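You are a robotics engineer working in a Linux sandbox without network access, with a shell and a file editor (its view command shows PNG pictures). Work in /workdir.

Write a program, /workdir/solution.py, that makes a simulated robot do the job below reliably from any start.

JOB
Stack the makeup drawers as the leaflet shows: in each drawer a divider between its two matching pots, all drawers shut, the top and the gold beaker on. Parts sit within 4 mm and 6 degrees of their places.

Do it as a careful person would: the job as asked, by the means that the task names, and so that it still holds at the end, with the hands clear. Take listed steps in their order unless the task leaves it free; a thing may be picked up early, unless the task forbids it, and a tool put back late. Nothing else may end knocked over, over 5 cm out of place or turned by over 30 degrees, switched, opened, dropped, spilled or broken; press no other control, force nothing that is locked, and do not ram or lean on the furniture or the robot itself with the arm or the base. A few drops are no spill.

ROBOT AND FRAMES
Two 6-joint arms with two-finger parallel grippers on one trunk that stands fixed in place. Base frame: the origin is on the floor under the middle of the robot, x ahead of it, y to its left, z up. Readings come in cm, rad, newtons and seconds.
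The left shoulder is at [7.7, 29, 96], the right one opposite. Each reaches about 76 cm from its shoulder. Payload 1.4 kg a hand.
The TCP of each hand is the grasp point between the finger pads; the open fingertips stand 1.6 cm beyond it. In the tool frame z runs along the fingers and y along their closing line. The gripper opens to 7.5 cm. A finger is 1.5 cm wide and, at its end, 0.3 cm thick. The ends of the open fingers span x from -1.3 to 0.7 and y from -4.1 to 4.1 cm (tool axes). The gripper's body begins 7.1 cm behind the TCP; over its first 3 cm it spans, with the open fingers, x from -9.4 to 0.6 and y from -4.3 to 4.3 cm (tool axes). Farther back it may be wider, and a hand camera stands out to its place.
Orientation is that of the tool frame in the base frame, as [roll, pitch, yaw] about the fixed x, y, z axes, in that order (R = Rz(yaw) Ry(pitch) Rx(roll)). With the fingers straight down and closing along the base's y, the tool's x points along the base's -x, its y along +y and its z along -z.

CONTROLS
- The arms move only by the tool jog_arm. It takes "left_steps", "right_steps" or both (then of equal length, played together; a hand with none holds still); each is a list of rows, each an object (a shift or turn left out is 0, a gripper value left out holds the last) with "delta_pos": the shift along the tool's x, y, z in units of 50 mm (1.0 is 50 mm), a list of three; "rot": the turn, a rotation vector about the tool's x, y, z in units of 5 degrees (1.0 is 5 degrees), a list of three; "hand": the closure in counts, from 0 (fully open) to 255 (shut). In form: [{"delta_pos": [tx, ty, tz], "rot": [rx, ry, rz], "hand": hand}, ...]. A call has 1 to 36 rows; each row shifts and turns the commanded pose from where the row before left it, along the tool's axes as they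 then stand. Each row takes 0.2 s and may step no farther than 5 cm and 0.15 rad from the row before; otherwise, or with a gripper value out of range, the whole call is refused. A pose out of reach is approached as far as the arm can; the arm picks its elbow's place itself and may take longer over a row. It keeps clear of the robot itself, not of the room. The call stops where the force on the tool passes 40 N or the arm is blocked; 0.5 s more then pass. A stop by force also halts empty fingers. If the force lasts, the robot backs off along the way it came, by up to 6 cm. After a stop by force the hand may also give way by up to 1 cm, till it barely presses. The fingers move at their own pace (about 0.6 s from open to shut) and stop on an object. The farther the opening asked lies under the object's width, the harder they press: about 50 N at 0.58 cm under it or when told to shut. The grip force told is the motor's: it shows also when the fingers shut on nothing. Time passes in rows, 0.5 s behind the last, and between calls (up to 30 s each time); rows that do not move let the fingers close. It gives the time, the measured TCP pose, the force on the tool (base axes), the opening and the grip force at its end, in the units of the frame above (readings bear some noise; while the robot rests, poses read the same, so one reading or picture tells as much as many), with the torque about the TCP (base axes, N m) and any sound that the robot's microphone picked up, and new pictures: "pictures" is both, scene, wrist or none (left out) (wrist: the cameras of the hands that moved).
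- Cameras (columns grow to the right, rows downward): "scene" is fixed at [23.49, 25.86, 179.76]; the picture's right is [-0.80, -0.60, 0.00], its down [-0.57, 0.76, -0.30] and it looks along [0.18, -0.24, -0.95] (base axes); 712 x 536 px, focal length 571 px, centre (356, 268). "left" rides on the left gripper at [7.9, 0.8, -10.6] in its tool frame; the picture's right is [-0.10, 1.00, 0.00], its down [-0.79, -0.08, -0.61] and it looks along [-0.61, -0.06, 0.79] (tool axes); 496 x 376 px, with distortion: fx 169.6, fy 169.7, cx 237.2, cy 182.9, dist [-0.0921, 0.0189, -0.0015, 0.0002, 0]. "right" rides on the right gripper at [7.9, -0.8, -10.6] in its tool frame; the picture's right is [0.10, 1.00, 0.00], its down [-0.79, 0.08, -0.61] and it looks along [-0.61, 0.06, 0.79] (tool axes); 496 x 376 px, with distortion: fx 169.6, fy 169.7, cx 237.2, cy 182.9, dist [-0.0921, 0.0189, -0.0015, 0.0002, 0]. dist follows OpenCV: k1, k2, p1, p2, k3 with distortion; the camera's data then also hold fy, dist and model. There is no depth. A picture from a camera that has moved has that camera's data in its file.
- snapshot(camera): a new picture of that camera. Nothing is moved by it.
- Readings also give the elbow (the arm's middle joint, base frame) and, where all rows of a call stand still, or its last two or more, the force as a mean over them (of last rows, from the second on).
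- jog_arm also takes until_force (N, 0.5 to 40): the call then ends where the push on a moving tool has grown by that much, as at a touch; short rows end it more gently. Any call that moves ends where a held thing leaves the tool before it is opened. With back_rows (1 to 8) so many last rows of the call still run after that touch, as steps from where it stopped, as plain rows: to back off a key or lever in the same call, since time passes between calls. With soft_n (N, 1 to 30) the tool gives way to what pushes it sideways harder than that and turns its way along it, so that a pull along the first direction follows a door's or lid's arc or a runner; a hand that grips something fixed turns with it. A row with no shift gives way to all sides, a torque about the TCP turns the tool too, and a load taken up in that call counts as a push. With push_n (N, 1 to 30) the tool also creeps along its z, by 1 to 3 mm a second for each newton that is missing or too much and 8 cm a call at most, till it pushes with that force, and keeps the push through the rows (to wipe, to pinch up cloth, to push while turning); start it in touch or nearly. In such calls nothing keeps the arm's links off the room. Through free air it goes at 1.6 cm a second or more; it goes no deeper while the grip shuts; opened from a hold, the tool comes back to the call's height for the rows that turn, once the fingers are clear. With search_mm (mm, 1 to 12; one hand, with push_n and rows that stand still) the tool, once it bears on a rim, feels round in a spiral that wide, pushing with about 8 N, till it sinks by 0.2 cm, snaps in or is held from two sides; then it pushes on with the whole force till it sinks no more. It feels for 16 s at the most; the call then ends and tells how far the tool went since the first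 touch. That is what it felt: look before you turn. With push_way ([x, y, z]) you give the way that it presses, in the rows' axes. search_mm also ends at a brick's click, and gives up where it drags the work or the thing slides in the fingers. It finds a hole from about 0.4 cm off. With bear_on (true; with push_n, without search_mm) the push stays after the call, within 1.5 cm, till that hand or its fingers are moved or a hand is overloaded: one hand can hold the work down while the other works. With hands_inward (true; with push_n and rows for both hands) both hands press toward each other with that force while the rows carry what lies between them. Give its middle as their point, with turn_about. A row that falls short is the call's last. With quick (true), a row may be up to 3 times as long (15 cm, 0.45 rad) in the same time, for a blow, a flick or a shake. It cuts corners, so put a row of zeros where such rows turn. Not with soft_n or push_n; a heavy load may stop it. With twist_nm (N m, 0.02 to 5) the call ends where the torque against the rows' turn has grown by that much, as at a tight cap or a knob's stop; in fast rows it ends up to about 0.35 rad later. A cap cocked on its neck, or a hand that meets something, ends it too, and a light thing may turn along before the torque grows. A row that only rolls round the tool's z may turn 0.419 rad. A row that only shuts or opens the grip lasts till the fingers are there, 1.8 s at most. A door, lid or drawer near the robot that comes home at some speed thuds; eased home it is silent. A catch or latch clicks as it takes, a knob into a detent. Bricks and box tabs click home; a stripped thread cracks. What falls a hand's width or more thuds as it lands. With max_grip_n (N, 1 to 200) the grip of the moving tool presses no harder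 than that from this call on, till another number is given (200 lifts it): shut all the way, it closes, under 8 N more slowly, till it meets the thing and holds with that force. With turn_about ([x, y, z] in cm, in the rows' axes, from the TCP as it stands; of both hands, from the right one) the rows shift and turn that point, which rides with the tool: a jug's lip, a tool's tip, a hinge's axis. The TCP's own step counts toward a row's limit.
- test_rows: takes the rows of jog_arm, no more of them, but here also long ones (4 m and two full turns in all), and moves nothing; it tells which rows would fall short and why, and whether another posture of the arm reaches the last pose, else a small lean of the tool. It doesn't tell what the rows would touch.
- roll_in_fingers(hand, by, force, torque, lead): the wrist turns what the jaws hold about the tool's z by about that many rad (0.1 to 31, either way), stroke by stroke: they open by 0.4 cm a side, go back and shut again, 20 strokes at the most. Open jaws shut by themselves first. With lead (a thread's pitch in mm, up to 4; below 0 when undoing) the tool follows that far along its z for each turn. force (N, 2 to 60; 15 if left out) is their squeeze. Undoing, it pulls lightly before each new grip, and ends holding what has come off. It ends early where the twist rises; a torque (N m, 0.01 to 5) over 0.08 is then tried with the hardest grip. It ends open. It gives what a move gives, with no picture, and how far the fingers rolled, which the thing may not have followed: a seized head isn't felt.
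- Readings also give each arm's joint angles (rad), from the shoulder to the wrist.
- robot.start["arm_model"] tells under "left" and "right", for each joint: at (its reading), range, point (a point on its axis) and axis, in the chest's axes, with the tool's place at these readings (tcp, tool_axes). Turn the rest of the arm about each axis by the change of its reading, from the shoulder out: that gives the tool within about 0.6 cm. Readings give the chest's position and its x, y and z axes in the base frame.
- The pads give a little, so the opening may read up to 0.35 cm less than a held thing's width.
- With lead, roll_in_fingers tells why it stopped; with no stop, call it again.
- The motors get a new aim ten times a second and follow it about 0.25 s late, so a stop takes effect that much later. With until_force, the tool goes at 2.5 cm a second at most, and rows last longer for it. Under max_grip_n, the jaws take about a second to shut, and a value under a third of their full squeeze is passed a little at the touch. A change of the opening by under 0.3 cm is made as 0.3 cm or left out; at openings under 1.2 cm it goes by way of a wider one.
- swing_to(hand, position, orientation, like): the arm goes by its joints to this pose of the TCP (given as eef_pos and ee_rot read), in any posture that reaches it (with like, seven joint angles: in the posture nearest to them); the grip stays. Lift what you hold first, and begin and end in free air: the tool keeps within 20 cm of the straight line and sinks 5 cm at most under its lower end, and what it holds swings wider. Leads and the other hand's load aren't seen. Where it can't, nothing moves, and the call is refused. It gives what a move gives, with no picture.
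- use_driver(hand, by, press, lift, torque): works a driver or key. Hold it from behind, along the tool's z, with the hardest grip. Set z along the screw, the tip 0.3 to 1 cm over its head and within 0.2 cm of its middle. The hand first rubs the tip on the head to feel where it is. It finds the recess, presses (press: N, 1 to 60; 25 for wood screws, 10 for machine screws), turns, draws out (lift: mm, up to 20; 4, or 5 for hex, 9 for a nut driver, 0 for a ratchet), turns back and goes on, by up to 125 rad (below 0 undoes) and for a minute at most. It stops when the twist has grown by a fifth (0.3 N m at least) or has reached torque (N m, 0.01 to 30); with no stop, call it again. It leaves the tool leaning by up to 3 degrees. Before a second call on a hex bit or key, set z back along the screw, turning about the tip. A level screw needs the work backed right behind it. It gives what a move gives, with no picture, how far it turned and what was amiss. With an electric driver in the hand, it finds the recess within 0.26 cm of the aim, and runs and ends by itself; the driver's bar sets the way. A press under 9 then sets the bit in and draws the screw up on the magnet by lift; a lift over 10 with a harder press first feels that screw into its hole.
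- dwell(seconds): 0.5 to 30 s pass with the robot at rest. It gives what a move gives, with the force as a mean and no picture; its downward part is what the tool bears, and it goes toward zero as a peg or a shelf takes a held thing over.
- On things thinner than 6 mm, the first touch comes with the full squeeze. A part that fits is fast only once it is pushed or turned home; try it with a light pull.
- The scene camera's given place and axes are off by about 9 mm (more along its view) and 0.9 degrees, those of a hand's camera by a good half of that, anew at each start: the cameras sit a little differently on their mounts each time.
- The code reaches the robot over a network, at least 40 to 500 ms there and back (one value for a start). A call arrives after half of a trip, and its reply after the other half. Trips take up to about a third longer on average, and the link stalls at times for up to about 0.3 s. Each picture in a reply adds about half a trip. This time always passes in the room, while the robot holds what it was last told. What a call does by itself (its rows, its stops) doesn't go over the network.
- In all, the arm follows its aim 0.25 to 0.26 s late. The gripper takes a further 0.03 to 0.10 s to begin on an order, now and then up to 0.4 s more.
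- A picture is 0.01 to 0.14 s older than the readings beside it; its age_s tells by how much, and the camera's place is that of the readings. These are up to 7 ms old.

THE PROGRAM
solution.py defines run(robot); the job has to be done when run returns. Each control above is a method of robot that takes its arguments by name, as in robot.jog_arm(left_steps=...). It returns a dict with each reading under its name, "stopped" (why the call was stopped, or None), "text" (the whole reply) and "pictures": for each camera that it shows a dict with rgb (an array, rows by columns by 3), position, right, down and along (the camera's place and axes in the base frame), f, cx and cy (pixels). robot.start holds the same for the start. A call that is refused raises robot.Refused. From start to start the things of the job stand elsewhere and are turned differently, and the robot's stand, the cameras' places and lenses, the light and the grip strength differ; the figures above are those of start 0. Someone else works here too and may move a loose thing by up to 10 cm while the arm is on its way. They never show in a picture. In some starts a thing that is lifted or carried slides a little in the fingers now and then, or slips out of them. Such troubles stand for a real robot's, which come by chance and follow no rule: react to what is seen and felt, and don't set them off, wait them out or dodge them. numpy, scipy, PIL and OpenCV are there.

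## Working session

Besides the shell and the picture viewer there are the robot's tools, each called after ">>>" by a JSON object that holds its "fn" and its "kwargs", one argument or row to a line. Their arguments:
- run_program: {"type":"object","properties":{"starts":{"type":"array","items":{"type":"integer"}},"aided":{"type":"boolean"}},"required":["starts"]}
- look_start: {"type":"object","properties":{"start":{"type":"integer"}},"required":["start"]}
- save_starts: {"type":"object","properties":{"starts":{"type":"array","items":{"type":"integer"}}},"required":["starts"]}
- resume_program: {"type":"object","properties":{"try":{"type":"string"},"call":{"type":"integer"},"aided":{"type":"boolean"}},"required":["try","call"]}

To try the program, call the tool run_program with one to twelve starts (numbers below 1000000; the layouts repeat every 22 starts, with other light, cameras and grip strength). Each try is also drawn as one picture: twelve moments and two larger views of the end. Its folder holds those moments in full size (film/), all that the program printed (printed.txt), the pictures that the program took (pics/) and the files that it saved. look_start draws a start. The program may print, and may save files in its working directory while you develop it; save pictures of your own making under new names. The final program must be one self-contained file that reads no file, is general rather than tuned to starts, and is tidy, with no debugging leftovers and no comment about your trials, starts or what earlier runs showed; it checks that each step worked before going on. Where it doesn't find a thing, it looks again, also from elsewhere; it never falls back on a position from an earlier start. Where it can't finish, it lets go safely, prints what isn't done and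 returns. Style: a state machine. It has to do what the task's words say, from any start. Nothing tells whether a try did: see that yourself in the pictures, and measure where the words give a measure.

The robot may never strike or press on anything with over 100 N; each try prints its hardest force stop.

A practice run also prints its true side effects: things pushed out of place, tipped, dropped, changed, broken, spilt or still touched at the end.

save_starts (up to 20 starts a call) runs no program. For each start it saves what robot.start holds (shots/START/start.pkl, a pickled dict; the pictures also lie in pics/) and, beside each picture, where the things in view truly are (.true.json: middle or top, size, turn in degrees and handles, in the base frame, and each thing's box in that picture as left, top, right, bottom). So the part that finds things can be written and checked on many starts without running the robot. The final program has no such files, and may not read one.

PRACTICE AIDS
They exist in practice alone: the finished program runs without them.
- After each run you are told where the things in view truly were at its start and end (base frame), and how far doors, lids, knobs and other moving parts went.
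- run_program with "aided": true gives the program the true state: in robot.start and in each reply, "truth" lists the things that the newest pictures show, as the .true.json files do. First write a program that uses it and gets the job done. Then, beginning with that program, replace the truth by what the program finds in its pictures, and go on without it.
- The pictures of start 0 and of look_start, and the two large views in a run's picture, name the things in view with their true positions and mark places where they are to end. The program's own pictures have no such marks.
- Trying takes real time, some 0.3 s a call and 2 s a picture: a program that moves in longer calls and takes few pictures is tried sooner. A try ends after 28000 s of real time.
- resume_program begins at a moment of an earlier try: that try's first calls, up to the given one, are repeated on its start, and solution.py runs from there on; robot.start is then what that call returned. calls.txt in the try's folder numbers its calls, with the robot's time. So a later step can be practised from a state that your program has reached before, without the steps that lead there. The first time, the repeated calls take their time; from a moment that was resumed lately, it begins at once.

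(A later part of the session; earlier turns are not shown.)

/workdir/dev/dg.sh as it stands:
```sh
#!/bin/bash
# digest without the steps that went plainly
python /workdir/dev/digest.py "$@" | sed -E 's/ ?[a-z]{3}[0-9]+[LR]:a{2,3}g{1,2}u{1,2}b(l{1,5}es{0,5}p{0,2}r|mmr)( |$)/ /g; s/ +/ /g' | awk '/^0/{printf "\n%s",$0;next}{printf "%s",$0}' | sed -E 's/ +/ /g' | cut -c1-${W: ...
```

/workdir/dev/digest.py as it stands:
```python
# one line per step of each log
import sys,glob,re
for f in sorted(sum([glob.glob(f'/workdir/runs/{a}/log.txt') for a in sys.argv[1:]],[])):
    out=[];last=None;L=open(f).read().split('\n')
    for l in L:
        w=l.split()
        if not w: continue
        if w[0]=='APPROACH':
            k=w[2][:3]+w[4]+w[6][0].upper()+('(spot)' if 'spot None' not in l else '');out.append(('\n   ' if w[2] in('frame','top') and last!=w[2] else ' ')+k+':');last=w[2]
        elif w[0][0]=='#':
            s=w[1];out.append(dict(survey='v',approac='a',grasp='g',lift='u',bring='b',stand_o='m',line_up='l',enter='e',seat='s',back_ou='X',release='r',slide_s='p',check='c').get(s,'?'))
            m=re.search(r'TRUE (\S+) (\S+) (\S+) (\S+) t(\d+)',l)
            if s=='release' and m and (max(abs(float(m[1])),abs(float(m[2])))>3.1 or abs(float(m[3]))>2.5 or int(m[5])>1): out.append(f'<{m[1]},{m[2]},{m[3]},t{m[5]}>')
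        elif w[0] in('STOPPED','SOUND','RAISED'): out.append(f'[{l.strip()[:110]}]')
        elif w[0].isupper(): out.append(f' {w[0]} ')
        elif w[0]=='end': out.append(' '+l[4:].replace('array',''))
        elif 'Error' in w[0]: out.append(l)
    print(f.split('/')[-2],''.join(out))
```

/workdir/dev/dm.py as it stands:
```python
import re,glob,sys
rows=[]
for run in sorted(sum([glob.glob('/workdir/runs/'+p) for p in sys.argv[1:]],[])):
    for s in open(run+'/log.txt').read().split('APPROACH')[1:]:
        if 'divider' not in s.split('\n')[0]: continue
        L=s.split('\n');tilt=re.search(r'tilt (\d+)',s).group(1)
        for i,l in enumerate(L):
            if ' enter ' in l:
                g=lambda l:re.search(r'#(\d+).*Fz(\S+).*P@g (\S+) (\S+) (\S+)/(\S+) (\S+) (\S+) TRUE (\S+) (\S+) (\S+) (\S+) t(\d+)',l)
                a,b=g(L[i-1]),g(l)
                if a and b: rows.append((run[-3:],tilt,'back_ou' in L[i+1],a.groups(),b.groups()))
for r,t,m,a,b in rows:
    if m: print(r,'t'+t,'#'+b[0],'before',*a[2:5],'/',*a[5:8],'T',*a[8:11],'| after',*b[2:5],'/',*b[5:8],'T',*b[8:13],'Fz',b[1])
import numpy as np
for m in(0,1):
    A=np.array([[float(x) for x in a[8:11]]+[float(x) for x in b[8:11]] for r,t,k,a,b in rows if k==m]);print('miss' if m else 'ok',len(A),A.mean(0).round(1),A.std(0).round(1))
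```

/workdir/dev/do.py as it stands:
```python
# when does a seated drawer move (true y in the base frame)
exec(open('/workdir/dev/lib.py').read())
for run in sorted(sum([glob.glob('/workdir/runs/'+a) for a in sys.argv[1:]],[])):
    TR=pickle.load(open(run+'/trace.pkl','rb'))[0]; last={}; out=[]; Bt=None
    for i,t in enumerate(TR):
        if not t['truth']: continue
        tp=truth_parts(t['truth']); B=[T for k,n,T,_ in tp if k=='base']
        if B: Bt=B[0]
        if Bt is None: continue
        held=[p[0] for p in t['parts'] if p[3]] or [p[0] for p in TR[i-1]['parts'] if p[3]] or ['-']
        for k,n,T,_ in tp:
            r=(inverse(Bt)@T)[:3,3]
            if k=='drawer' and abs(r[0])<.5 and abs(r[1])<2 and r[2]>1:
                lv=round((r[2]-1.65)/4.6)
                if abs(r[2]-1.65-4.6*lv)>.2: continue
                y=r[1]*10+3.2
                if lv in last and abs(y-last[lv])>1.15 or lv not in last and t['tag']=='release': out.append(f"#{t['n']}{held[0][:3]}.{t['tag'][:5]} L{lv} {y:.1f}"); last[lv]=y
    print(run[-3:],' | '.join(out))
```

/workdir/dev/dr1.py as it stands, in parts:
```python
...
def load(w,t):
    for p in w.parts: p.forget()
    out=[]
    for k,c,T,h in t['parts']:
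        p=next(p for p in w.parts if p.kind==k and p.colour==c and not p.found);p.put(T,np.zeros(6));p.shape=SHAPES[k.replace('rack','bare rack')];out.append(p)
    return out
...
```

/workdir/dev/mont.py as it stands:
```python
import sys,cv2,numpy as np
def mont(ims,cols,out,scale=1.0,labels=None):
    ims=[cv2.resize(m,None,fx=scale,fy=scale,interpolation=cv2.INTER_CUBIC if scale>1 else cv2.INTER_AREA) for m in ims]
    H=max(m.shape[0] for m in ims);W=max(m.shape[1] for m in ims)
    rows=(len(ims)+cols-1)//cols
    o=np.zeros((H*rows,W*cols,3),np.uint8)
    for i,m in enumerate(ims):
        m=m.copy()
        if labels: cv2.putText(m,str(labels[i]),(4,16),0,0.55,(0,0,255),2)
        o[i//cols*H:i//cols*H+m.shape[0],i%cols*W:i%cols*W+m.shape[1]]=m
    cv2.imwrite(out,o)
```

>>> {"fn": "run_program", "kwargs": {
  "starts": [138,150,153,154,155,156,157,158,159,160,161,162],
  "aided": true
}}

```text
start 138: the program ran to its end; ended at 836 s after 264 calls; force stops 0; side effects: none; picture: runs/021_start138/film.png
truly, at the start (base frame, cm): drawer tower base middle [61.0, -3.2, 78.1], turned 51.0 degrees; makeup drawer middle [50.5, 34.7, 76.6], turned -89.0 degrees; drawer divider middle [56.2, -17.7, 76.7], turned -89.0 degrees; face balm pot middle [39.7, -15.4, 76.1], turned 85.0 degrees; face balm pot middle [47.3, -23.9, 76.1], turned -89.0 degrees; stacking frame middle [64.2, 17.5, 77.5], turned -89.0 degrees; makeup drawer middle [51.7, 17.2, 76.6], turned -89.0 degrees; drawer divider middle [56.3, -21.7, 76.7], turned -89.0 degrees; eye shadow pot middle [40.5, -31.1, 76.1], turned -89.0 degrees; eye shadow pot middle [47.1, -16.9, 76.1], turned -89.0 degrees; stacking frame middle [33.4, 16.1, 77.4], turned 177.0 degrees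; makeup drawer middle [38.7, 34.4, 76.6], turned -89.0 degrees; drawer divider middle [56.4, -25.7, 76.7], turned -89.0 degrees; lip balm pot middle [40.3, -24.1, 76.1], turned -89.0 degrees; lip balm pot middle [47.5, -30.9, 76.1], turned -89.0 degrees; tower top middle [63.8, 35.0, 76.7], turned -89.0 degrees
truly, at the end (base frame, cm): drawer tower base middle [41.9, -2.0, 78.1], turned -91.0 degrees; makeup drawer middle [40.7, -1.9, 78.3], turned -91.0 degrees; drawer divider middle [41.5, -1.9, 78.4], turned -91.0 degrees; stacking frame middle [41.9, -2.0, 87.9], turned -91.0 degrees; makeup drawer middle [40.8, -1.9, 82.9], turned -90.0 degrees; drawer divider middle [41.7, -1.8, 87.6], turned -91.0 degrees; eye shadow pot middle [41.7, 0.9, 82.8], turned -3.0 degrees; eye shadow pot middle [41.5, -4.8, 82.8], turned -16.0 degrees; stacking frame middle [41.9, -1.9, 83.3], turned -91.0 degrees; makeup drawer middle [40.9, -1.9, 87.5], turned -91.0 degrees; drawer divider middle [41.5, -2.0, 83.0], turned -90.0 degrees; lip balm pot middle [41.7, -4.8, 87.4], turned 12.0 degrees; tower top middle [42.0, -2.0, 91.7], turned -91.0 degrees; brush beaker middle [42.0, 1.4, 93.9], turned -65.0 degrees; divider holder middle [56.3, -21.7, 75.4], turned -88.0 degrees

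start 150: the program ran to its end; ended at 873 s after 259 calls; force stops 0; side effects: none; picture: runs/021_start150/film.png
truly, at the start (base frame, cm): drawer tower base middle [55.5, -6.1, 78.1], turned -46.0 degrees; makeup drawer middle [46.4, 30.1, 76.6], turned -91.0 degrees; drawer divider middle [50.0, -22.5, 76.7], turned -91.0 degrees; face balm pot middle [34.0, -21.3, 76.1], turned -91.0 degrees; face balm pot middle [42.5, -29.7, 76.1], turned -159.0 degrees; stacking frame middle [59.4, 12.4, 77.5], turned -91.0 degrees; makeup drawer middle [46.9, 12.6, 76.6], turned -91.0 degrees; drawer divider middle [50.0, -26.5, 76.7], turned -91.0 degrees; eye shadow pot middle [33.9, -35.3, 76.1], turned -91.0 degrees; eye shadow pot middle [41.0, -21.4, 76.1], turned -91.0 degrees; stacking frame middle [29.7, 13.8, 77.5], turned 127.0 degrees; makeup drawer middle [34.6, 30.2, 76.6], turned -91.0 degrees; drawer divider middle [49.9, -30.5, 76.7], turned -91.0 degrees; lip balm pot middle [33.9, -28.3, 76.1], turned -91.0 degrees; lip balm pot middle [40.9, -35.4, 76.1], turned -91.0 degrees; tower top middle [59.7, 29.9, 76.7], turned -91.0 degrees
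truly, at the end (base frame, cm): drawer tower base middle [39.3, -6.2, 78.1], turned -91.0 degrees; makeup drawer middle [38.2, -6.2, 78.3], turned -91.0 degrees; drawer divider middle [39.1, -6.1, 87.6], turned -92.0 degrees; stacking frame middle [39.3, -6.2, 87.9], turned -91.0 degrees; makeup drawer middle [38.2, -6.3, 82.9], turned -91.0 degrees; eye shadow pot middle [39.0, -3.3, 82.8], turned -17.0 degrees; stacking frame middle [39.3, -6.2, 83.3], turned -91.0 degrees; makeup drawer middle [38.3, -6.1, 87.5], turned -91.0 degrees; drawer divider middle [39.1, -6.3, 83.0], turned -91.0 degrees; lip balm pot middle [39.0, -9.1, 87.4], turned 2.0 degrees; tower top middle [39.3, -6.3, 91.7], turned -92.0 degrees; brush beaker middle [39.4, -3.0, 93.9], turned -75.0 degrees; divider holder middle [50.0, -26.5, 75.4], turned -91.0 degrees; red t-shirt middle [55.3, 51.4, 78.4], its own corners (two of the hem, then the upper outer ends) [[56.0, 42.0, 74.3], [53.4, 52.4, 74.2], [68.1, 43.3, 75.2], [49.3, 44.5, 74.1]], the middle of its top edge [58.4, 62.4, 74.5], 12% lying open

start 153: the program ran to its end; ended at 864 s after 250 calls; force stops 0; side effects: none; picture: runs/021_start153/film.png
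truly, at the start (base frame, cm): drawer tower base middle [61.4, -4.7, 78.1], turned -143.0 degrees; makeup drawer middle [50.0, 34.1, 76.6], turned -89.0 degrees; drawer divider middle [55.3, -18.3, 76.7], turned -89.0 degrees; face balm pot middle [39.3, -17.7, 76.1], turned -89.0 degrees; face balm pot middle [46.5, -24.5, 76.1], turned -89.0 degrees; stacking frame middle [63.7, 16.8, 77.5], turned -89.0 degrees; makeup drawer middle [51.4, 19.3, 76.6], turned 15.0 degrees; drawer divider middle [55.4, -22.3, 76.7], turned -89.0 degrees; eye shadow pot middle [39.6, -31.6, 76.1], turned -89.0 degrees; eye shadow pot middle [46.3, -17.5, 76.1], turned -89.0 degrees; stacking frame middle [31.9, 12.6, 77.3], turned 26.0 degrees; makeup drawer middle [38.2, 33.8, 76.6], turned -89.0 degrees; drawer divider middle [55.5, -26.3, 76.7], turned -89.0 degrees; lip balm pot middle [39.5, -24.7, 76.1], turned -89.0 degrees; lip balm pot middle [46.6, -31.5, 76.1], turned -89.0 degrees; tower top middle [63.3, 34.3, 76.7], turned -89.0 degrees
truly, at the end (base frame, cm): drawer tower base middle [43.7, -2.6, 78.1], turned -90.0 degrees; makeup drawer middle [42.6, -2.7, 78.3], turned -90.0 degrees; drawer divider middle [43.5, -2.6, 83.0], turned -90.0 degrees; stacking frame middle [43.8, -2.5, 87.9], turned -90.0 degrees; makeup drawer middle [42.7, -2.6, 82.9], turned -90.0 degrees; drawer divider middle [43.6, -2.4, 87.6], turned -90.0 degrees; eye shadow pot middle [43.5, 0.2, 82.8], turned 4.0 degrees; eye shadow pot middle [43.5, -5.5, 82.8], turned -14.0 degrees; stacking frame middle [43.7, -2.6, 83.3], turned -90.0 degrees; makeup drawer middle [42.7, -2.5, 87.5], turned -90.0 degrees; drawer divider middle [43.5, -2.6, 78.4], turned -90.0 degrees; lip balm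 pot middle [43.6, -5.2, 87.4], turned 15.0 degrees; tower top middle [43.8, -2.6, 91.7], turned -90.0 degrees; brush beaker middle [43.8, 0.7, 93.9], turned -58.0 degrees; divider holder middle [55.4, -22.3, 75.4], turned -88.0 degrees

start 154: the program ran to its end; ended at 862 s after 258 calls; force stops 0; side effects: none; picture: runs/021_start154/film.png
truly, at the start (base frame, cm): drawer tower base middle [54.3, 0.4, 78.1], turned 161.0 degrees; makeup drawer middle [50.3, 34.3, 76.6], turned -91.0 degrees; drawer divider middle [53.8, -18.3, 76.7], turned -91.0 degrees; face balm pot middle [37.8, -17.0, 76.1], turned -91.0 degrees; face balm pot middle [45.8, -22.5, 76.1], turned -1.0 degrees; stacking frame middle [63.4, 16.6, 77.5], turned -91.0 degrees; makeup drawer middle [50.9, 16.8, 76.6], turned -91.0 degrees; drawer divider middle [53.7, -22.3, 76.7], turned -91.0 degrees; eye shadow pot middle [37.6, -31.0, 76.1], turned -91.0 degrees; eye shadow pot middle [44.8, -17.1, 76.1], turned -91.0 degrees; stacking frame middle [30.4, 17.6, 77.2], turned -66.0 degrees; makeup drawer middle [38.5, 34.5, 76.6], turned -91.0 degrees; drawer divider middle [53.7, -26.3, 76.7], turned -91.0 degrees; lip balm pot middle [37.7, -24.0, 76.1], turned -91.0 degrees; lip balm pot middle [44.6, -31.1, 76.1], turned -91.0 degrees; tower top middle [63.6, 34.1, 76.7], turned -91.0 degrees
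truly, at the end (base frame, cm): drawer tower base middle [39.6, -2.3, 78.1], turned -89.0 degrees; makeup drawer middle [38.4, -2.3, 78.3], turned -90.0 degrees; drawer divider middle [39.3, -2.4, 83.0], turned -89.0 degrees; stacking frame middle [39.6, -2.3, 87.9], turned -89.0 degrees; makeup drawer middle [38.6, -2.4, 82.9], turned -89.0 degrees; stacking frame middle [39.6, -2.3, 83.3], turned -89.0 degrees; makeup drawer middle [38.6, -2.4, 87.5], turned -89.0 degrees; drawer divider middle [39.3, -2.3, 78.4], turned -90.0 degrees; lip balm pot middle [39.3, 0.5, 87.4], turned -19.0 degrees; lip balm pot middle [39.4, -5.3, 87.4], turned -13.0 degrees; tower top middle [39.7, -2.3, 91.7], turned -89.0 degrees; brush beaker middle [39.6, 1.0, 93.9], turned -42.0 degrees; divider holder middle [53.7, -22.3, 75.4], turned -91.0 degrees

start 155: the program ran to its end; ended at 1011 s after 275 calls; force stops 0; side effects: none; picture: runs/021_start155/film.png
truly, at the start (base frame, cm): drawer tower base middle [59.4, -3.7, 78.1], turned -76.0 degrees; makeup drawer middle [50.0, 33.2, 76.6], turned -89.0 degrees; drawer divider middle [55.5, -19.2, 76.7], turned -89.0 degrees; face balm pot middle [39.5, -18.6, 76.1], turned -89.0 degrees; face balm pot middle [46.7, -25.4, 76.1], turned -89.0 degrees; stacking frame middle [63.7, 16.0, 77.5], turned -89.0 degrees; makeup drawer middle [52.8, 16.2, 76.6], turned -81.0 degrees; drawer divider middle [55.6, -23.2, 76.7], turned -89.0 degrees; eye shadow pot middle [39.8, -32.6, 76.1], turned -89.0 degrees; eye shadow pot middle [46.5, -18.4, 76.1], turned -89.0 degrees; stacking frame middle [32.8, 11.3, 77.4], turned 121.0 degrees; makeup drawer middle [38.2, 32.9, 76.6], turned -89.0 degrees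; drawer divider middle [55.7, -27.2, 76.7], turned -89.0 degrees; lip balm pot middle [39.7, -25.6, 76.1], turned -89.0 degrees; lip balm pot middle [46.8, -32.4, 76.1], turned -89.0 degrees; tower top middle [63.3, 33.5, 76.7], turned -89.0 degrees
truly, at the end (base frame, cm): drawer tower base middle [46.8, -4.5, 78.1], turned -89.0 degrees; makeup drawer middle [45.7, -4.5, 78.3], turned -89.0 degrees; drawer divider middle [46.7, -4.5, 87.6], turned -89.0 degrees; stacking frame middle [46.9, -4.5, 87.9], turned -89.0 degrees; makeup drawer middle [45.8, -4.5, 82.9], turned -89.0 degrees; drawer divider middle [46.6, -4.5, 83.0], turned -89.0 degrees; eye shadow pot middle [46.6, -1.7, 82.8], turned 3.0 degrees; eye shadow pot middle [46.6, -7.4, 82.8], turned -13.0 degrees; stacking frame middle [46.8, -4.5, 83.3], turned -89.0 degrees; makeup drawer middle [45.8, -4.6, 87.5], turned -89.0 degrees; drawer divider middle [46.6, -4.5, 78.4], turned -89.0 degrees; lip balm pot middle [46.6, -1.7, 87.4], turned -2.0 degrees; lip balm pot middle [46.6, -7.4, 87.4], turned 13.0 degrees; tower top middle [46.9, -4.5, 91.7], turned -89.0 degrees; brush beaker middle [46.9, -1.1, 93.9], turned -56.0 degrees; divider holder middle [55.6, -23.2, 75.4], turned -89.0 degrees

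start 156: the program ran to its end; ended at 939 s after 268 calls; force stops 0; side effects: none; picture: runs/021_start156/film.png
truly, at the start (base frame, cm): drawer tower base middle [56.8, -2.4, 78.1], turned 56.0 degrees; makeup drawer middle [50.7, 35.5, 76.6], turned -90.0 degrees; drawer divider middle [55.0, -17.0, 76.7], turned -90.0 degrees; face balm pot middle [39.0, -16.0, 76.1], turned -90.0 degrees; face balm pot middle [46.0, -23.0, 76.1], turned -90.0 degrees; stacking frame middle [64.0, 18.0, 77.5], turned -90.0 degrees; makeup drawer middle [51.5, 18.0, 76.6], turned -90.0 degrees; drawer divider middle [55.0, -21.0, 76.7], turned -90.0 degrees; eye shadow pot middle [39.0, -30.0, 76.1], turned -90.0 degrees; eye shadow pot middle [46.0, -16.0, 76.1], turned -90.0 degrees; stacking frame middle [30.3, 13.6, 77.2], turned -115.0 degrees; makeup drawer middle [38.9, 35.5, 76.6], turned -90.0 degrees; drawer divider middle [55.0, -25.0, 76.7], turned -90.0 degrees; lip balm pot middle [39.0, -23.0, 76.1], turned -90.0 degrees; lip balm pot middle [46.0, -30.0, 76.1], turned -90.0 degrees; tower top middle [64.0, 35.5, 76.7], turned -90.0 degrees
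truly, at the end (base frame, cm): drawer tower base middle [41.7, -1.8, 78.1], turned -91.0 degrees; makeup drawer middle [40.7, -1.8, 78.3], turned -91.0 degrees; drawer divider middle [41.5, -1.8, 78.4], turned -91.0 degrees; stacking frame middle [41.8, -1.8, 87.9], turned -90.0 degrees; makeup drawer middle [40.7, -1.7, 82.9], turned -90.0 degrees; drawer divider middle [41.6, -1.6, 83.0], turned -90.0 degrees; eye shadow pot middle [41.5, 1.3, 82.8], turned -4.0 degrees; eye shadow pot middle [41.5, -4.5, 82.8], turned -15.0 degrees; stacking frame middle [41.8, -1.8, 83.3], turned -90.0 degrees; makeup drawer middle [40.8, -1.8, 87.5], turned -90.0 degrees; drawer divider middle [41.6, -1.8, 87.6], turned -90.0 degrees; lip balm pot middle [41.5, 1.3, 87.4], turned -12.0 degrees; lip balm pot middle [41.6, -4.6, 87.4], turned 15.0 degrees; tower top middle [41.9, -1.8, 91.7], turned -90.0 degrees; brush beaker middle [41.8, 1.6, 93.9], turned -68.0 degrees; divider holder middle [55.0, -21.1, 75.4], turned -90.0 degrees

start 157: the program ran to its end; ended at 891 s after 243 calls; force stops 0; side effects: none; picture: runs/021_start157/film.png
truly, at the start (base frame, cm): drawer tower base middle [60.6, 17.8, 78.1], turned 160.0 degrees; makeup drawer middle [50.6, 54.3, 76.6], turned -89.0 degrees; drawer divider middle [55.4, 1.8, 76.7], turned -89.0 degrees; face balm pot middle [39.4, 2.7, 76.1], turned -89.0 degrees; face balm pot middle [46.5, -4.3, 76.1], turned -89.0 degrees; stacking frame middle [39.3, 33.9, 77.5], turned -102.0 degrees; makeup drawer middle [51.6, 36.8, 76.6], turned -89.0 degrees; drawer divider middle [55.4, -2.2, 76.7], turned -89.0 degrees; eye shadow pot middle [39.5, -11.3, 76.1], turned -89.0 degrees; eye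 shadow pot middle [45.7, 3.7, 76.1], turned -42.0 degrees; stacking frame middle [32.0, 16.9, 77.3], turned -61.0 degrees; makeup drawer middle [38.8, 54.2, 76.6], turned -89.0 degrees; drawer divider middle [55.5, -6.2, 76.7], turned -89.0 degrees; lip balm pot middle [39.5, -4.3, 76.1], turned -89.0 degrees; lip balm pot middle [46.5, -11.3, 76.1], turned -89.0 degrees; tower top middle [63.8, 50.5, 76.7], turned -91.0 degrees
truly, at the end (base frame, cm): drawer tower base middle [52.8, 18.6, 78.1], turned -164.0 degrees; makeup drawer middle [52.5, 19.7, 78.3], turned -165.0 degrees; stacking frame middle [52.7, 18.6, 83.3], turned -164.0 degrees; makeup drawer middle [52.4, 19.6, 82.9], turned -164.0 degrees; stacking frame middle [52.7, 18.5, 87.9], turned -164.0 degrees; makeup drawer middle [52.5, 19.6, 87.5], turned -164.0 degrees; tower top middle [52.8, 18.5, 91.7], turned -164.0 degrees; brush beaker middle [55.9, 19.3, 93.9], turned -76.0 degrees; green felt board middle [51.8, 17.8, 74.4], turned -89.0 degrees

start 158: the program ran to its end; ended at 808 s after 253 calls; force stops 0; side effects: none; picture: runs/021_start158/film.png
truly, at the start (base frame, cm): drawer tower base middle [51.8, 1.7, 78.1], turned 165.0 degrees; makeup drawer middle [47.7, 30.9, 76.6], turned -79.0 degrees; drawer divider middle [51.3, -17.8, 76.7], turned -90.0 degrees; face balm pot middle [35.3, -16.7, 76.1], turned -90.0 degrees; face balm pot middle [42.3, -23.8, 76.1], turned -90.0 degrees; stacking frame middle [60.5, 17.1, 77.5], turned -90.0 degrees; makeup drawer middle [48.0, 17.2, 76.6], turned -90.0 degrees; drawer divider middle [51.3, -21.8, 76.7], turned -90.0 degrees; eye shadow pot middle [35.2, -30.7, 76.1], turned -90.0 degrees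; eye shadow pot middle [42.3, -16.8, 76.1], turned -90.0 degrees; stacking frame middle [33.4, 16.4, 77.5], turned 81.0 degrees; makeup drawer middle [35.5, 34.8, 76.6], turned -90.0 degrees; drawer divider middle [51.3, -25.8, 76.7], turned -90.0 degrees; lip balm pot middle [35.3, -23.7, 76.1], turned -90.0 degrees; lip balm pot middle [42.2, -30.8, 76.1], turned -90.0 degrees; tower top middle [60.6, 34.6, 76.7], turned -90.0 degrees
truly, at the end (base frame, cm): drawer tower base middle [41.6, -1.6, 78.1], turned -119.0 degrees; makeup drawer middle [40.7, -1.1, 78.3], turned -120.0 degrees; stacking frame middle [41.7, -1.6, 87.9], turned -119.0 degrees; makeup drawer middle [40.7, -1.1, 82.9], turned -119.0 degrees; stacking frame middle [41.7, -1.5, 83.3], turned -119.0 degrees; makeup drawer middle [40.8, -1.1, 87.5], turned -119.0 degrees; lip balm pot middle [39.9, -4.0, 87.4], turned -33.0 degrees; lip balm pot middle [42.9, 1.1, 87.4], turned -33.0 degrees; tower top middle [41.7, -1.7, 91.7], turned -119.0 degrees; brush beaker middle [43.4, 1.3, 93.9], turned 98.0 degrees; divider holder middle [51.3, -21.9, 75.4], turned -90.0 degrees; red t-shirt middle [55.3, 56.4, 78.4], its own corners (two of the hem, then the upper outer ends) [[56.0, 47.0, 74.3], [53.4, 57.4, 74.2], [68.1, 48.3, 75.2], [49.3, 49.5, 74.1]], the middle of its top edge [58.4, 67.4, 74.5], 12% lying open

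start 159: the program ran to its end; ended at 882 s after 262 calls; force stops 0; side effects: none; picture: runs/021_start159/film.png
truly, at the start (base frame, cm): drawer tower base middle [61.1, -0.5, 78.1], turned 133.0 degrees; makeup drawer middle [50.7, 35.5, 76.6], turned -90.0 degrees; drawer divider middle [55.0, -17.0, 76.7], turned -90.0 degrees; face balm pot middle [39.0, -16.0, 76.1], turned -90.0 degrees; face balm pot middle [46.0, -23.0, 76.1], turned -90.0 degrees; stacking frame middle [64.0, 18.0, 77.5], turned -90.0 degrees; makeup drawer middle [51.5, 18.0, 76.6], turned -90.0 degrees; drawer divider middle [55.0, -21.0, 76.7], turned -90.0 degrees; eye shadow pot middle [39.0, -30.0, 76.1], turned -90.0 degrees; eye shadow pot middle [46.0, -16.0, 76.1], turned -90.0 degrees; stacking frame middle [32.1, 14.6, 77.3], turned -122.0 degrees; makeup drawer middle [38.9, 35.5, 76.6], turned -90.0 degrees; drawer divider middle [55.0, -25.0, 76.7], turned -90.0 degrees; lip balm pot middle [39.0, -23.0, 76.1], turned -90.0 degrees; lip balm pot middle [46.0, -30.0, 76.1], turned -90.0 degrees; tower top middle [64.0, 35.5, 76.7], turned -90.0 degrees
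truly, at the end (base frame, cm): drawer tower base middle [43.9, -0.9, 78.1], turned -90.0 degrees; makeup drawer middle [42.8, -1.0, 78.3], turned -90.0 degrees; drawer divider middle [43.7, -0.8, 87.6], turned -90.0 degrees; stacking frame middle [44.0, -0.9, 87.9], turned -90.0 degrees; makeup drawer middle [42.8, -0.8, 82.9], turned -90.0 degrees; drawer divider middle [43.6, -0.8, 83.0], turned -90.0 degrees; eye shadow pot middle [43.5, 2.1, 82.8], turned 2.0 degrees; eye shadow pot middle [43.5, -3.8, 82.8], turned -24.0 degrees; stacking frame middle [43.9, -0.9, 83.3], turned -90.0 degrees; makeup drawer middle [42.9, -0.8, 87.5], turned -90.0 degrees; drawer divider middle [43.7, -1.0, 78.4], turned -90.0 degrees; lip balm pot middle [43.6, 2.0, 87.4], turned -8.0 degrees; lip balm pot middle [43.7, -3.7, 87.4], turned 10.0 degrees; tower top middle [44.0, -0.9, 91.7], turned -90.0 degrees; brush beaker middle [44.1, 2.4, 93.9], turned -41.0 degrees; divider holder middle [55.0, -20.9, 75.4], turned -91.0 degrees

start 160: the program ran to its end; ended at 882 s after 258 calls; force stops 0; side effects: none; picture: runs/021_start160/film.png
truly, at the start (base frame, cm): drawer tower base middle [61.0, -3.2, 78.1], turned 51.0 degrees; makeup drawer middle [50.5, 34.7, 76.6], turned -89.0 degrees; drawer divider middle [56.2, -17.7, 76.7], turned -89.0 degrees; face balm pot middle [39.7, -15.4, 76.1], turned 85.0 degrees; face balm pot middle [47.3, -23.9, 76.1], turned -89.0 degrees; stacking frame middle [64.2, 17.6, 77.5], turned -89.0 degrees; makeup drawer middle [51.7, 17.2, 76.6], turned -89.0 degrees; drawer divider middle [56.3, -21.7, 76.7], turned -89.0 degrees; eye shadow pot middle [40.5, -31.1, 76.1], turned -89.0 degrees;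 eye shadow pot middle [47.1, -16.9, 76.1], turned -89.0 degrees; stacking frame middle [33.4, 16.2, 77.4], turned 177.0 degrees; makeup drawer middle [38.7, 34.4, 76.6], turned -89.0 degrees; drawer divider middle [56.4, -25.7, 76.7], turned -89.0 degrees; lip balm pot middle [40.3, -24.1, 76.1], turned -89.0 degrees; lip balm pot middle [47.5, -30.9, 76.1], turned -89.0 degrees; tower top middle [63.8, 35.0, 76.7], turned -89.0 degrees
truly, at the end (base frame, cm): drawer tower base middle [41.7, -0.1, 78.1], turned -90.0 degrees; makeup drawer middle [40.7, -0.1, 78.3], turned -91.0 degrees; stacking frame middle [41.8, 0.0, 87.9], turned -91.0 degrees; makeup drawer middle [40.7, 0.1, 82.9], turned -90.0 degrees; eye shadow pot middle [41.4, -2.9, 82.8], turned -4.0 degrees; stacking frame middle [41.8, 0.0, 83.3], turned -90.0 degrees; makeup drawer middle [40.7, 0.1, 87.5], turned -91.0 degrees; drawer divider middle [41.5, -0.1, 78.4], turned -90.0 degrees; tower top middle [41.8, 0.1, 91.7], turned -91.0 degrees; brush beaker middle [41.8, 3.4, 93.9], turned -50.0 degrees

start 161: the program ran to its end; ended at 828 s after 264 calls; force stops 0; side effects: none; picture: runs/021_start161/film.png
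truly, at the start (base frame, cm): drawer tower base middle [50.8, -4.6, 78.1], turned 142.0 degrees; makeup drawer middle [41.2, 30.3, 76.6], turned -91.0 degrees; drawer divider middle [44.2, -22.3, 76.7], turned -91.0 degrees; face balm pot middle [28.2, -20.9, 76.1], turned -91.0 degrees; face balm pot middle [35.1, -28.1, 76.1], turned -91.0 degrees; stacking frame middle [54.0, 12.5, 77.5], turned -91.0 degrees; makeup drawer middle [41.5, 12.8, 76.6], turned -91.0 degrees; drawer divider middle [44.1, -26.3, 76.7], turned -91.0 degrees; eye shadow pot middle [27.9, -34.9, 76.1], turned -91.0 degrees; eye shadow pot middle [34.4, -20.1, 76.1], turned 176.0 degrees; stacking frame middle [20.3, 15.0, 77.2], turned -70.0 degrees; makeup drawer middle [29.4, 30.5, 76.6], turned -91.0 degrees; drawer divider middle [44.0, -30.3, 76.7], turned -91.0 degrees; lip balm pot middle [28.1, -27.9, 76.1], turned -91.0 degrees; lip balm pot middle [34.9, -35.1, 76.1], turned -91.0 degrees; tower top middle [54.5, 29.9, 76.7], turned -91.0 degrees
truly, at the end (base frame, cm): drawer tower base middle [32.4, -4.2, 78.1], turned -105.0 degrees; makeup drawer middle [31.3, -4.0, 78.3], turned -105.0 degrees; stacking frame middle [32.4, -4.2, 83.3], turned -105.0 degrees; makeup drawer middle [31.4, -3.8, 82.9], turned -105.0 degrees; stacking frame middle [32.5, -4.2, 87.9], turned -105.0 degrees; makeup drawer middle [31.5, -3.8, 87.5], turned -105.0 degrees; tower top middle [32.5, -4.2, 91.7], turned -105.0 degrees; brush beaker middle [33.5, -1.0, 93.9], turned -46.0 degrees; divider holder middle [44.1, -26.2, 75.4], turned -92.0 degrees; red t-shirt middle [50.2, 51.4, 78.4], its own corners (two of the hem, then the upper outer ends) [[51.0, 42.0, 74.3], [48.4, 52.4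, 74.2], [63.1, 43.3, 75.2], [44.3, 44.5, 74.1]], the middle of its top edge [53.4, 62.4, 74.5], 12% lying open; green felt board middle [41.1, -6.2, 74.4], turned -91.0 degrees

start 162: the program ran to its end; ended at 858 s after 274 calls; force stops 0; side effects: none; picture: runs/021_start162/film.png
truly, at the start (base frame, cm): drawer tower base middle [58.4, -4.7, 78.1], turned 113.0 degrees; makeup drawer middle [50.7, 35.5, 76.6], turned -90.0 degrees; drawer divider middle [55.0, -17.0, 76.7], turned -90.0 degrees; face balm pot middle [39.0, -16.0, 76.1], turned -90.0 degrees; face balm pot middle [44.7, -23.8, 76.1], turned 171.0 degrees; stacking frame middle [64.0, 18.0, 77.5], turned -90.0 degrees; makeup drawer middle [51.5, 18.0, 76.6], turned -90.0 degrees; drawer divider middle [55.0, -21.0, 76.7], turned -90.0 degrees; eye shadow pot middle [39.0, -30.0, 76.1], turned -90.0 degrees; eye shadow pot middle [46.0, -16.0, 76.1], turned -90.0 degrees; stacking frame middle [33.3, 14.6, 77.4], turned 167.0 degrees; makeup drawer middle [37.3, 32.3, 76.6], turned -40.0 degrees; drawer divider middle [55.0, -25.0, 76.7], turned -90.0 degrees; lip balm pot middle [39.0, -23.0, 76.1], turned -90.0 degrees; lip balm pot middle [46.0, -30.0, 76.1], turned -90.0 degrees; tower top middle [64.0, 35.5, 76.7], turned -90.0 degrees
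truly, at the end (base frame, cm): drawer tower base middle [41.3, -2.8, 78.1], turned -90.0 degrees; makeup drawer middle [40.1, -2.7, 78.3], turned -90.0 degrees; drawer divider middle [41.1, -2.8, 83.0], turned -90.0 degrees; stacking frame middle [41.4, -2.8, 87.9], turned -90.0 degrees; makeup drawer middle [40.3, -2.8, 82.9], turned -90.0 degrees; drawer divider middle [41.1, -2.8, 87.6], turned -90.0 degrees; eye shadow pot middle [41.1, 0.1, 82.8], turned -7.0 degrees; stacking frame middle [41.3, -2.8, 83.3], turned -90.0 degrees; makeup drawer middle [40.3, -2.8, 87.5], turned -90.0 degrees; drawer divider middle [40.9, -2.7, 78.4], turned -91.0 degrees; lip balm pot middle [41.0, 0.1, 87.4], turned -7.0 degrees; lip balm pot middle [41.0, -5.7, 87.4], turned 15.0 degrees; tower top middle [41.4, -2.8, 91.7], turned -90.0 degrees; brush beaker middle [41.4, 0.4, 93.9], turned -75.0 degrees; divider holder middle [55.0, -21.0, 75.4], turned -90.0 degrees
```

```bash
cd /workdir/dev; W=500 ./dg.sh '021*'; python3 dm.py '021*' | tail -8; python3 pots.py '021*' | tail -8 | head -5; python3 do.py '021*' | cut -c1-150
```

```text
021_start138 vvvvvvvv bas0R(spot):aaguubmmr div2R:aagubleesr pot2R:aagublesssssssssr fra6R:aagubllllller div7R:a div7R:aagggubleesr div11R:aagubleesr pot11R:aaagggublessr FINISH cpu 95 site (([42., -2.]), -90)
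021_start150 vvvvvvvv div2R:aagubleesr div7R:aagubleesr fra10L:aaaagublller div11R:a div11R:aagubleesr bea16R:aagu[STOPPED stopped in row 9 (right hand): the held thing left the tool; the commanded pose is now the measured on][RAISED stopped in row 9 (right hand): the held] RECOVER FIND_DROPPED ? bea16R:aagggublllller FINISH cpu 90 site (([39., -6.]), -90)
021_start153 vvvvvvvv div2R:aagubleesr div7R:aagublleesr div11R:aagubleesr FINISH cpu 90 site (([43.5, -2. ]), -90)
021_start154 vvvvvvvv div2R:aagubllleesrc div7R:aagubleesr fra10L:aaggubllllller div11R:aagubleesr top15L:aaaggubllllller FINISH cpu 87 site (([39., -2.]), -90)
021_start155 vvvvvvvv dra2L:aag[STOPPED stopped in row 9 (left hand): the held thing left the tool; the commanded pose is now the measured one][RAISED stopped in row 9 (left hand): the held t] RECOVER FIND_DROPPED ? div2R:aaggubleesr div7R:aagubleesr pot7R:aagg FIND_AGAIN ? div11R:aaagubleesr bea16R:aagubllllesssXllller FINISH cpu 91 site (([46.5, -4. ]), -90)
021_start156 vvvvvvvv bas0R(spot):aaaguubmmr bas0L:aaaaguubmmr div2R:aaagublleesr div7R:aagublleesr fra10L:aaagublllleXlller div11R:aagublleesr pot11R:aagublessssssr FINISH cpu 91 site (([42., -2.]), -90)
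021_start157 vvvvvvvvv dra2L:aagggublespr div2L:aagubleesr div7L:aagublleesr pot7L:aa fra10R(spot):a FIND_AGAIN ? fra10L:aagubllllller div11L:aagubleXleesr FINISH cpu 87 site (([52.5, 18. ]), -165)
021_start158 vvvvvvvv bas0R:a div2R:aaagublleesr div7R:aagubleXlleesr div11R:aaggubleesr FINISH cpu 87 site (([42., -2.]), -120)
021_start159 vvvvvvvv bas0L(spot):aaaguubmmr div2R:aaggubleesr div7R:aagubleesr fra10L:a div11R:aagubleXlleesr FINISH cpu 94 site (([42., 0.]), -90)
021_start160 vvvvvvvv bas0R(spot):aaguubmmr div2R:aaagubleesr fra6R:aagubllllller div7R:aagubleesr div11R:aagublleXleesr top15L:aagubllle DRAWER_OUT r FINISH cpu 94 site (([42., 0.]), -90)
021_start161 vvvvvvvv div2R:aagublleesr div7R:aagubleesr pot7R:aagubllessssssr fra10L:aagu SET_ASIDE bmmr div11R:aaagublleXleesr FINISH cpu 88 site (([31.5, -4. ]), -105)
021_start162 vvvvvvvv bas0L(spot):aaguubmmr div2R:aaagubleesr div7R:aaagubleXlleXlleesr pot7R:aagubllessssssr div11R:aagublleesr FINISH cpu 94 site (([40.5, -2. ]), -90)

158 t19 #123 before 0.4 -1.8 40.2 / -3.6 0.1 -0.0 T 1.6 -2.6 40.7 | after 0.1 0.1 30.7 / -0.5 0.3 0.3 T -0.3 -1.3 31.7 0 2 Fz 1
159 t19 #201 before 0.2 -1.0 39.7 / -3.6 -0.2 -0.3 T 0.0 -2.0 40.7 | after -0.5 0.4 31.2 / 0.4 1.0 0.3 T 0.0 -2.0 32.7 0 2 Fz 4
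160 t19 #195 before -0.8 -1.1 41.2 / -3.9 0.3 0.1 T -1.1 -1.0 42.7 | after -2.9 2.5 29.7 / 0.8 0.5 0.2 T -3.2 0.9 30.7 1 1 Fz 5
161 t10 #199 before 0.1 -1.7 40.8 / -3.9 -0.0 -0.1 T 1.3 -1.4 41.7 | after -1.7 -0.9 30.8 / -0.6 1.2 0.3 T -0.8 -1.0 31.7 0 2 Fz 6
162 t19 #135 before 0.0 -0.3 43.5 / -3.2 -0.1 -0.2 T 0.0 0.0 44.7 | after -1.9 0.3 31.3 / 0.1 0.5 0.7 T -2.0 -2.0 32.7 1 1 Fz 2
162 t19 #139 before -0.1 -0.5 40.8 / -4.0 -0.1 -0.1 T -0.0 -1.0 41.7 | after -2.1 2.6 30.4 / 0.9 0.3 0.2 T -2.0 1.0 30.7 0 1 Fz 7
ok 72 [ 0.1 -0.5 31.3  0.1  0.1 14.5] [ 0.7  1.  11.1  0.5  0.5  6. ]
miss 7 [-0.  -1.2 41.7 -1.9 -0.2 31.8] [1.2 0.9 1.5 1.7 1.7 0.8]
tart138 222 est [-0.8  0.9] true [-2.3 -0.5] drawer err [-0.  -0.9] pot err [1.5 0.4] cam [13.  1.] dr out 1.2
tart157 142 est [ 1.4 -1.1] true [ 2.2 -1.3] drawer err [ 1.3 -0.6] pot err [ 0.4 -0.3] cam [10. -1.] dr out 0.8
tart161 237 est [ 0.7 -0.5] true [ 2.6 -1.6] drawer err [ 1.8 -1.4] pot err [-0.1 -0.2] cam [10.  1.] dr out 1.5
72 mean [ 0.14  0.26  0.11 -0.2   0.2  -0.6   0.23 -0.13 11.04  0.61  0.68] 
sd [0.63 0.6  1.07 0.79 0.65 0.61 0.68 0.63 1.17 0.63 0.65]
138 #51dra.relea L0 0.2 | #125dra.relea L1 0.2 | #196dra.relea L2 0.2
150 #41dra.relea L0 0.2 | #108dra.relea L1 0.2 | #178dra.relea L2 1.2
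153 #41dra.relea L0 0.2 | #110dra.relea L1 1.2 | #178dra.relea L2 1.2
154 #42dra.relea L0 0.2 | #113dra.relea L1 0.2 | #184dra.relea L2 1.2
155 #49dra.relea L0 0.2 | #116dra.relea L1 0.2 | #192dra.relea L2 -0.8 | #202div.enter L2 1.2
156 #54dra.relea L0 0.2 | #122dra.relea L1 1.2 | #196dra.relea L2 1.2
157 #39dra.relea L0 -0.2 | #102dra.relea L1 0.8 | #175dra.relea L2 0.5 | #186div.enter L2 1.7
158 #42dra.relea L0 0.9 | #114dra.relea L1 0.4 | #188dra.relea L2 0.9
159 #57dra.relea L0 0.2 | #125dra.relea L1 0.2 | #192dra.relea L2 1.2
160 #47dra.relea L0 1.2 | #118dra.relea L1 1.2 | #185dra.relea L2 1.2
161 #39dra.relea L0 0.8 | #106dra.relea L1 0.8 | #188dra.relea L2 0.8
162 #53dra.relea L0 0.2 | #125dra.relea L1 0.2 | #203dra.relea L2 1.2
```

```bash
cd /workdir/runs; grep -B3 -A3 DRAWER_OUT 021_start160/log.txt | cut -c1-170; echo; grep -B5 -A6 FIND_AGAIN 021_start155/log.txt | cut -c1-170; echo;  grep -B2 -A6 FIND_AGAIN 021_start157/log.txt | cut -c1-170; echo; grep -B6 -A7 SET_ASIDE 021_start161/log.txt | cut -c1-170
```

```text
 #237 line_up l w0.55 Fz-0 off-0.2 P@g 0.6 -0.3 16.9/0.2 -0.1 0.1 TRUE 0.0 -1.0 17.0 0 t0 | to*55 fr53 dr12
 #238 line_up l w0.55 Fz0 off-0.1 P@g 0.2 0.3 13.0/0.0 -0.1 0.1 TRUE 0.0 0.0 13.0 0 t0 | to*55 fr53 dr11
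 #239 enter l w0.55 Fz4 off0.2 P@g -0.3 0.1 0.4/0.2 -0.1 -0.3 TRUE -1.0 -0.0 0.0 0 t0 | to*55 fr56
DRAWER_OUT 0.02
 #241 release l w1.64 Fz-1 off0.0 P@g -0.2 0.0 -0.2/-0.2 0.2 -0.1 TRUE -1.0 -0.0 0.0 0 t0 | to*55 fr55
APPROACH gold beaker at 16 cm right at [ 45.18 -38.3   74.86] yaw -125 grip [ 0.34 -0.58  5.9 ] tilt 28 cost 0.5 spot None
 #243 approac r w5.93 Fz1 off0.2 T@g 2.6 -0.5 52.3/-0.3 -0.0 0.5 | be*51

APPROACH blue pot at 7 cm right at [ 46.49 -17.85  74.77] yaw -166 grip [0.68 0.   2.61] tilt 19 cost 0.4 spot None
 #130 approac r w5.42 Fz1 off0.3 T@g 0.5 -0.8 54.4/0.1 -0.1 -0.4 | dr13 po*68
 #131 approac r w5.42 Fz1 off0.4 T@g -0.1 -0.6 35.8/0.1 0.2 -0.3 | dr48 po*68
 #132 grasp r w5.42 Fz2 off0.6 T@g -1.4 -0.6 1.8/-0.3 -0.1 0.0 | po*0 dr57 di26
 #135 grasp r w5.38 Fz-1 off-0.3 T@g 0.5 -0.6 38.2/-0.2 -0.3 0.2 | dr52 po*0
FIND_AGAIN 
 #138 find_ag r w7.49 Fz0 off-0.0 | po*62
APPROACH blue pot at 7 cm right at [ 39.84 -32.03  74.79] yaw 179 grip [0.68 0.   2.61] tilt 19 cost 0.4 spot None
 #139 approac r w5.38 Fz-1 off0.1 T@g -0.7 1.5 55.4/0.1 0.0 -1.6 | po*66 dr65
 #140 approac r w5.38 Fz1 off0.3 T@g -0.0 1.1 33.1/-0.0 -0.3 -1.1 | po*66 dr70 di17
 #141 grasp r w5.38 Fz2 off0.4 T@g 0.0 -0.0 0.2/-0.1 -0.2 -0.7 | po*62 dr69
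 #143 lift r w3.74 Fz-1 off-0.3 P@g 307.1 -73.0 -33.7/-0.1 -0.4 -91.5 hand -0.5 0.0 -0.7/0.2 0.2 -0.1 TRUE 306.7 -74.9 -32.3 -0 t0 | po*59 po34 dr73

APPROACH wood frame at 10 cm right at [ 24.69 -36.07  74.17] yaw -94 grip [-0.7   3.95  3.42] tilt 10 cost 10.7 spot (array([43.,  5.]), 120)
 #144 approac r w2.20 Fz-0 off0.0 T@g -8.1 -5.1 56.9/-0.0 -0.5 0.5 | fr*6
FIND_AGAIN 
 #147 find_ag l w7.49 Fz-1 off-0.1 | fr*48 fr47
APPROACH wood frame at 10 cm left at [32.31 16.1  74.11] yaw -62 grip [ 6.5  -1.1   3.42] tilt 10 cost 0.5 spot None
 #148 approac l w2.80 Fz0 off-0.1 T@g 8.6 0.0 52.8/0.2 0.0 0.3 | fr*39
 #149 approac l w2.80 Fz0 off-0.0 T@g 1.6 2.1 34.5/0.1 0.0 0.1 | fr*53
 #150 grasp l w2.80 Fz1 off0.1 T@g 0.6 -0.6 -0.4/0.2 -0.2 0.0 | fr*50
 #152 lift l w1.15 Fz-2 off-0.6 P@g 202.4 -41.0 -72.4/5.0 2.4 103.6 hand -2.1 -0.3 -2.1/-0.3 -0.2 0.1 TRUE 204.4 -42.0 -73.0 104 t5 | fr*45

 #151 release r w4.94 Fz-1 off-0.3 P@g 0.5 -0.1 -0.4/0.2 -0.5 -0.0 TRUE 2.1 0.3 0.7 89 t0 | dr57 po*63
APPROACH wood frame at 10 cm left at [19.93 15.11 74.59] yaw -70 grip [-0.7   3.95  3.42] tilt 10 cost 0.1 spot None
 #153 approac l w2.16 Fz-2 off0.2 T@g 0.9 4.5 54.4/-0.2 0.3 0.3 | fr*49
 #154 approac l w2.16 Fz1 off0.3 T@g 0.3 2.7 34.9/0.1 -0.2 0.1 | fr*50
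 #155 grasp l w2.16 Fz2 off0.2 T@g 0.3 -0.2 0.4/0.1 -0.2 -0.1 | fr*51
 #157 lift l w0.55 Fz-10 off-0.6 P@g -147.5 -163.3 -78.3/10.9 -14.6 34.9 hand 1.8 -0.1 3.4/-1.6 -14.8 0.5 TRUE -154.8 -167.8 -80.0 34 t20 | fr*26
SET_ASIDE 
 #158 bring l w0.55 Fz-1 off0.1 P@g 1.1 -0.7 23.2/-0.0 0.1 -0.2 hand 2.0 0.1 3.7/-1.3 -14.6 0.3 | fr*36 fr56
 #159 stand_o l w0.55 Fz7 off1.2 P@g 2.0 -0.1 21.0/-0.5 0.1 0.2 | fr*37 fr55
 #160 stand_o l w0.55 Fz7 off1.2 P@g 14.5 -1.8 1.9/-0.8 -0.5 0.1 | fr*58 fr55
 #162 release l w1.76 Fz-2 off-0.3 P@g 14.0 -1.8 0.3/0.0 0.2 0.0 | fr*60 fr56
APPROACH wood frame at 10 cm left at [34.4  14.82 74.83] yaw 0 grip [-0.7   3.95  3.42] tilt 10 cost 0.1 spot None
 #163 approac l w2.25 Fz-0 off0.3 T@g -4.0 0.2 52.6/-0.2 0.6 -0.1 | fr*57 fr56
 #164 approac l w2.25 Fz1 off0.4 T@g 0.4 -0.5 34.6/0.0 0.0 0.1 | fr*60 fr52
```

```bash
cd /workdir/runs; head -12 021_start157/log.txt | cut -c1-170; grep -hE ' grasp ' 02*/log.txt 019*/log.txt | grep -oE '[a-z]{2}\*-?[0-9]+' | sed 's/\*/ /' | sort -k2 -n | head -12 | tr '\n' ';'; cd ../dev; python3 - <<'E'
exec(open('/workdir/dev/lib.py').read())
TR=pickle.load(open('/workdir/runs/021_start157/trace.pkl','rb'))[0]
for t in TR[:10]: print(t['n'],t['eye'][:3,3].round(),[(T[:2,3].round().tolist()) for k,c,T,h in t['parts'] if k in('frame','base','top')])
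E
ls ../runs/021_start157/pics | head -5
```

```text
 #4 survey l w7.49 Fz0 off0.4 | po67 po65 ra43 po63 ba52 po67 di53 po62 di48 di46 be49
 #5 survey l w7.49 Fz-1 off0.2 | fr58 dr56 dr58 to52
 #6 survey l w7.49 Fz1 off0.1 | fr58 po60 po62 po61 po63 po56
 #7 survey l w7.49 Fz-0 off0.0 | dr57 fr53 dr66
 #8 survey l w7.49 Fz0 off0.2 | dr62 to52 ba45
 #10 survey r w7.49 Fz0 off0.1 | be39 po55
 #11 survey r w7.49 Fz-0 off0.2 | be43 po51 po43
 #12 survey r w7.49 Fz0 off0.0 | ra26 po66 di56 po66 di48 po64 di52 po63
 #13 survey r w7.49 Fz-0 off0.0 | ra38 di48 di45 di48
APPROACH wood base at 0 cm left at [60.2  17.16 74.87] yaw 159 grip [0.64 3.95 4.41] tilt 28 cost 0.4 spot None
 #15 approac l w2.17 Fz0 off0.2 T@g -0.3 0.5 56.1/-0.0 0.1 0.2 | ba*59
 #16 approac l w2.17 Fz-1 off0.3 T@g 2.0 0.8 33.5/0.2 -0.0 0.1 | ba*59
po 0;po 0;fr 13;ba 15;ba 15;di 27;ba 28;di 28;di 28;di 29;di 29;di 30;4 [39.  6. 96.] [[60.0, 17.0], [64.0, 50.0], [39.0, 33.0], [32.0, 16.0]]
5 [ 42.  45. 100.] [[60.0, 17.0], [64.0, 50.0], [39.0, 33.0], [32.0, 16.0]]
6 [28.  9. 99.] [[60.0, 17.0], [64.0, 50.0], [39.0, 33.0], [32.0, 16.0]]
7 [28. 49. 99.] [[60.0, 17.0], [64.0, 50.0], [39.0, 33.0], [32.0, 16.0]]
8 [45. 38. 96.] [[60.0, 17.0], [64.0, 50.0], [39.0, 33.0], [32.0, 16.0]]
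10 [ 31. -34. 100.] [[60.0, 17.0], [64.0, 50.0], [39.0, 33.0], [32.0, 16.0]]
11 [ 43. -34.  96.] [[60.0, 17.0], [64.0, 50.0], [39.0, 33.0], [32.0, 16.0]]
12 [ 49. -19.  96.] [[60.0, 17.0], [64.0, 50.0], [39.0, 33.0], [32.0, 16.0]]
13 [ 43. -17.  96.] [[60.0, 17.0], [64.0, 50.0], [39.0, 33.0], [32.0, 16.0]]
15 [48. 19. 90.] [[60.0, 17.0], [64.0, 50.0], [39.0, 33.0], [32.0, 16.0]]
000_left.json
000_left.png
000_right.json
000_right.png
000_scene.json
```

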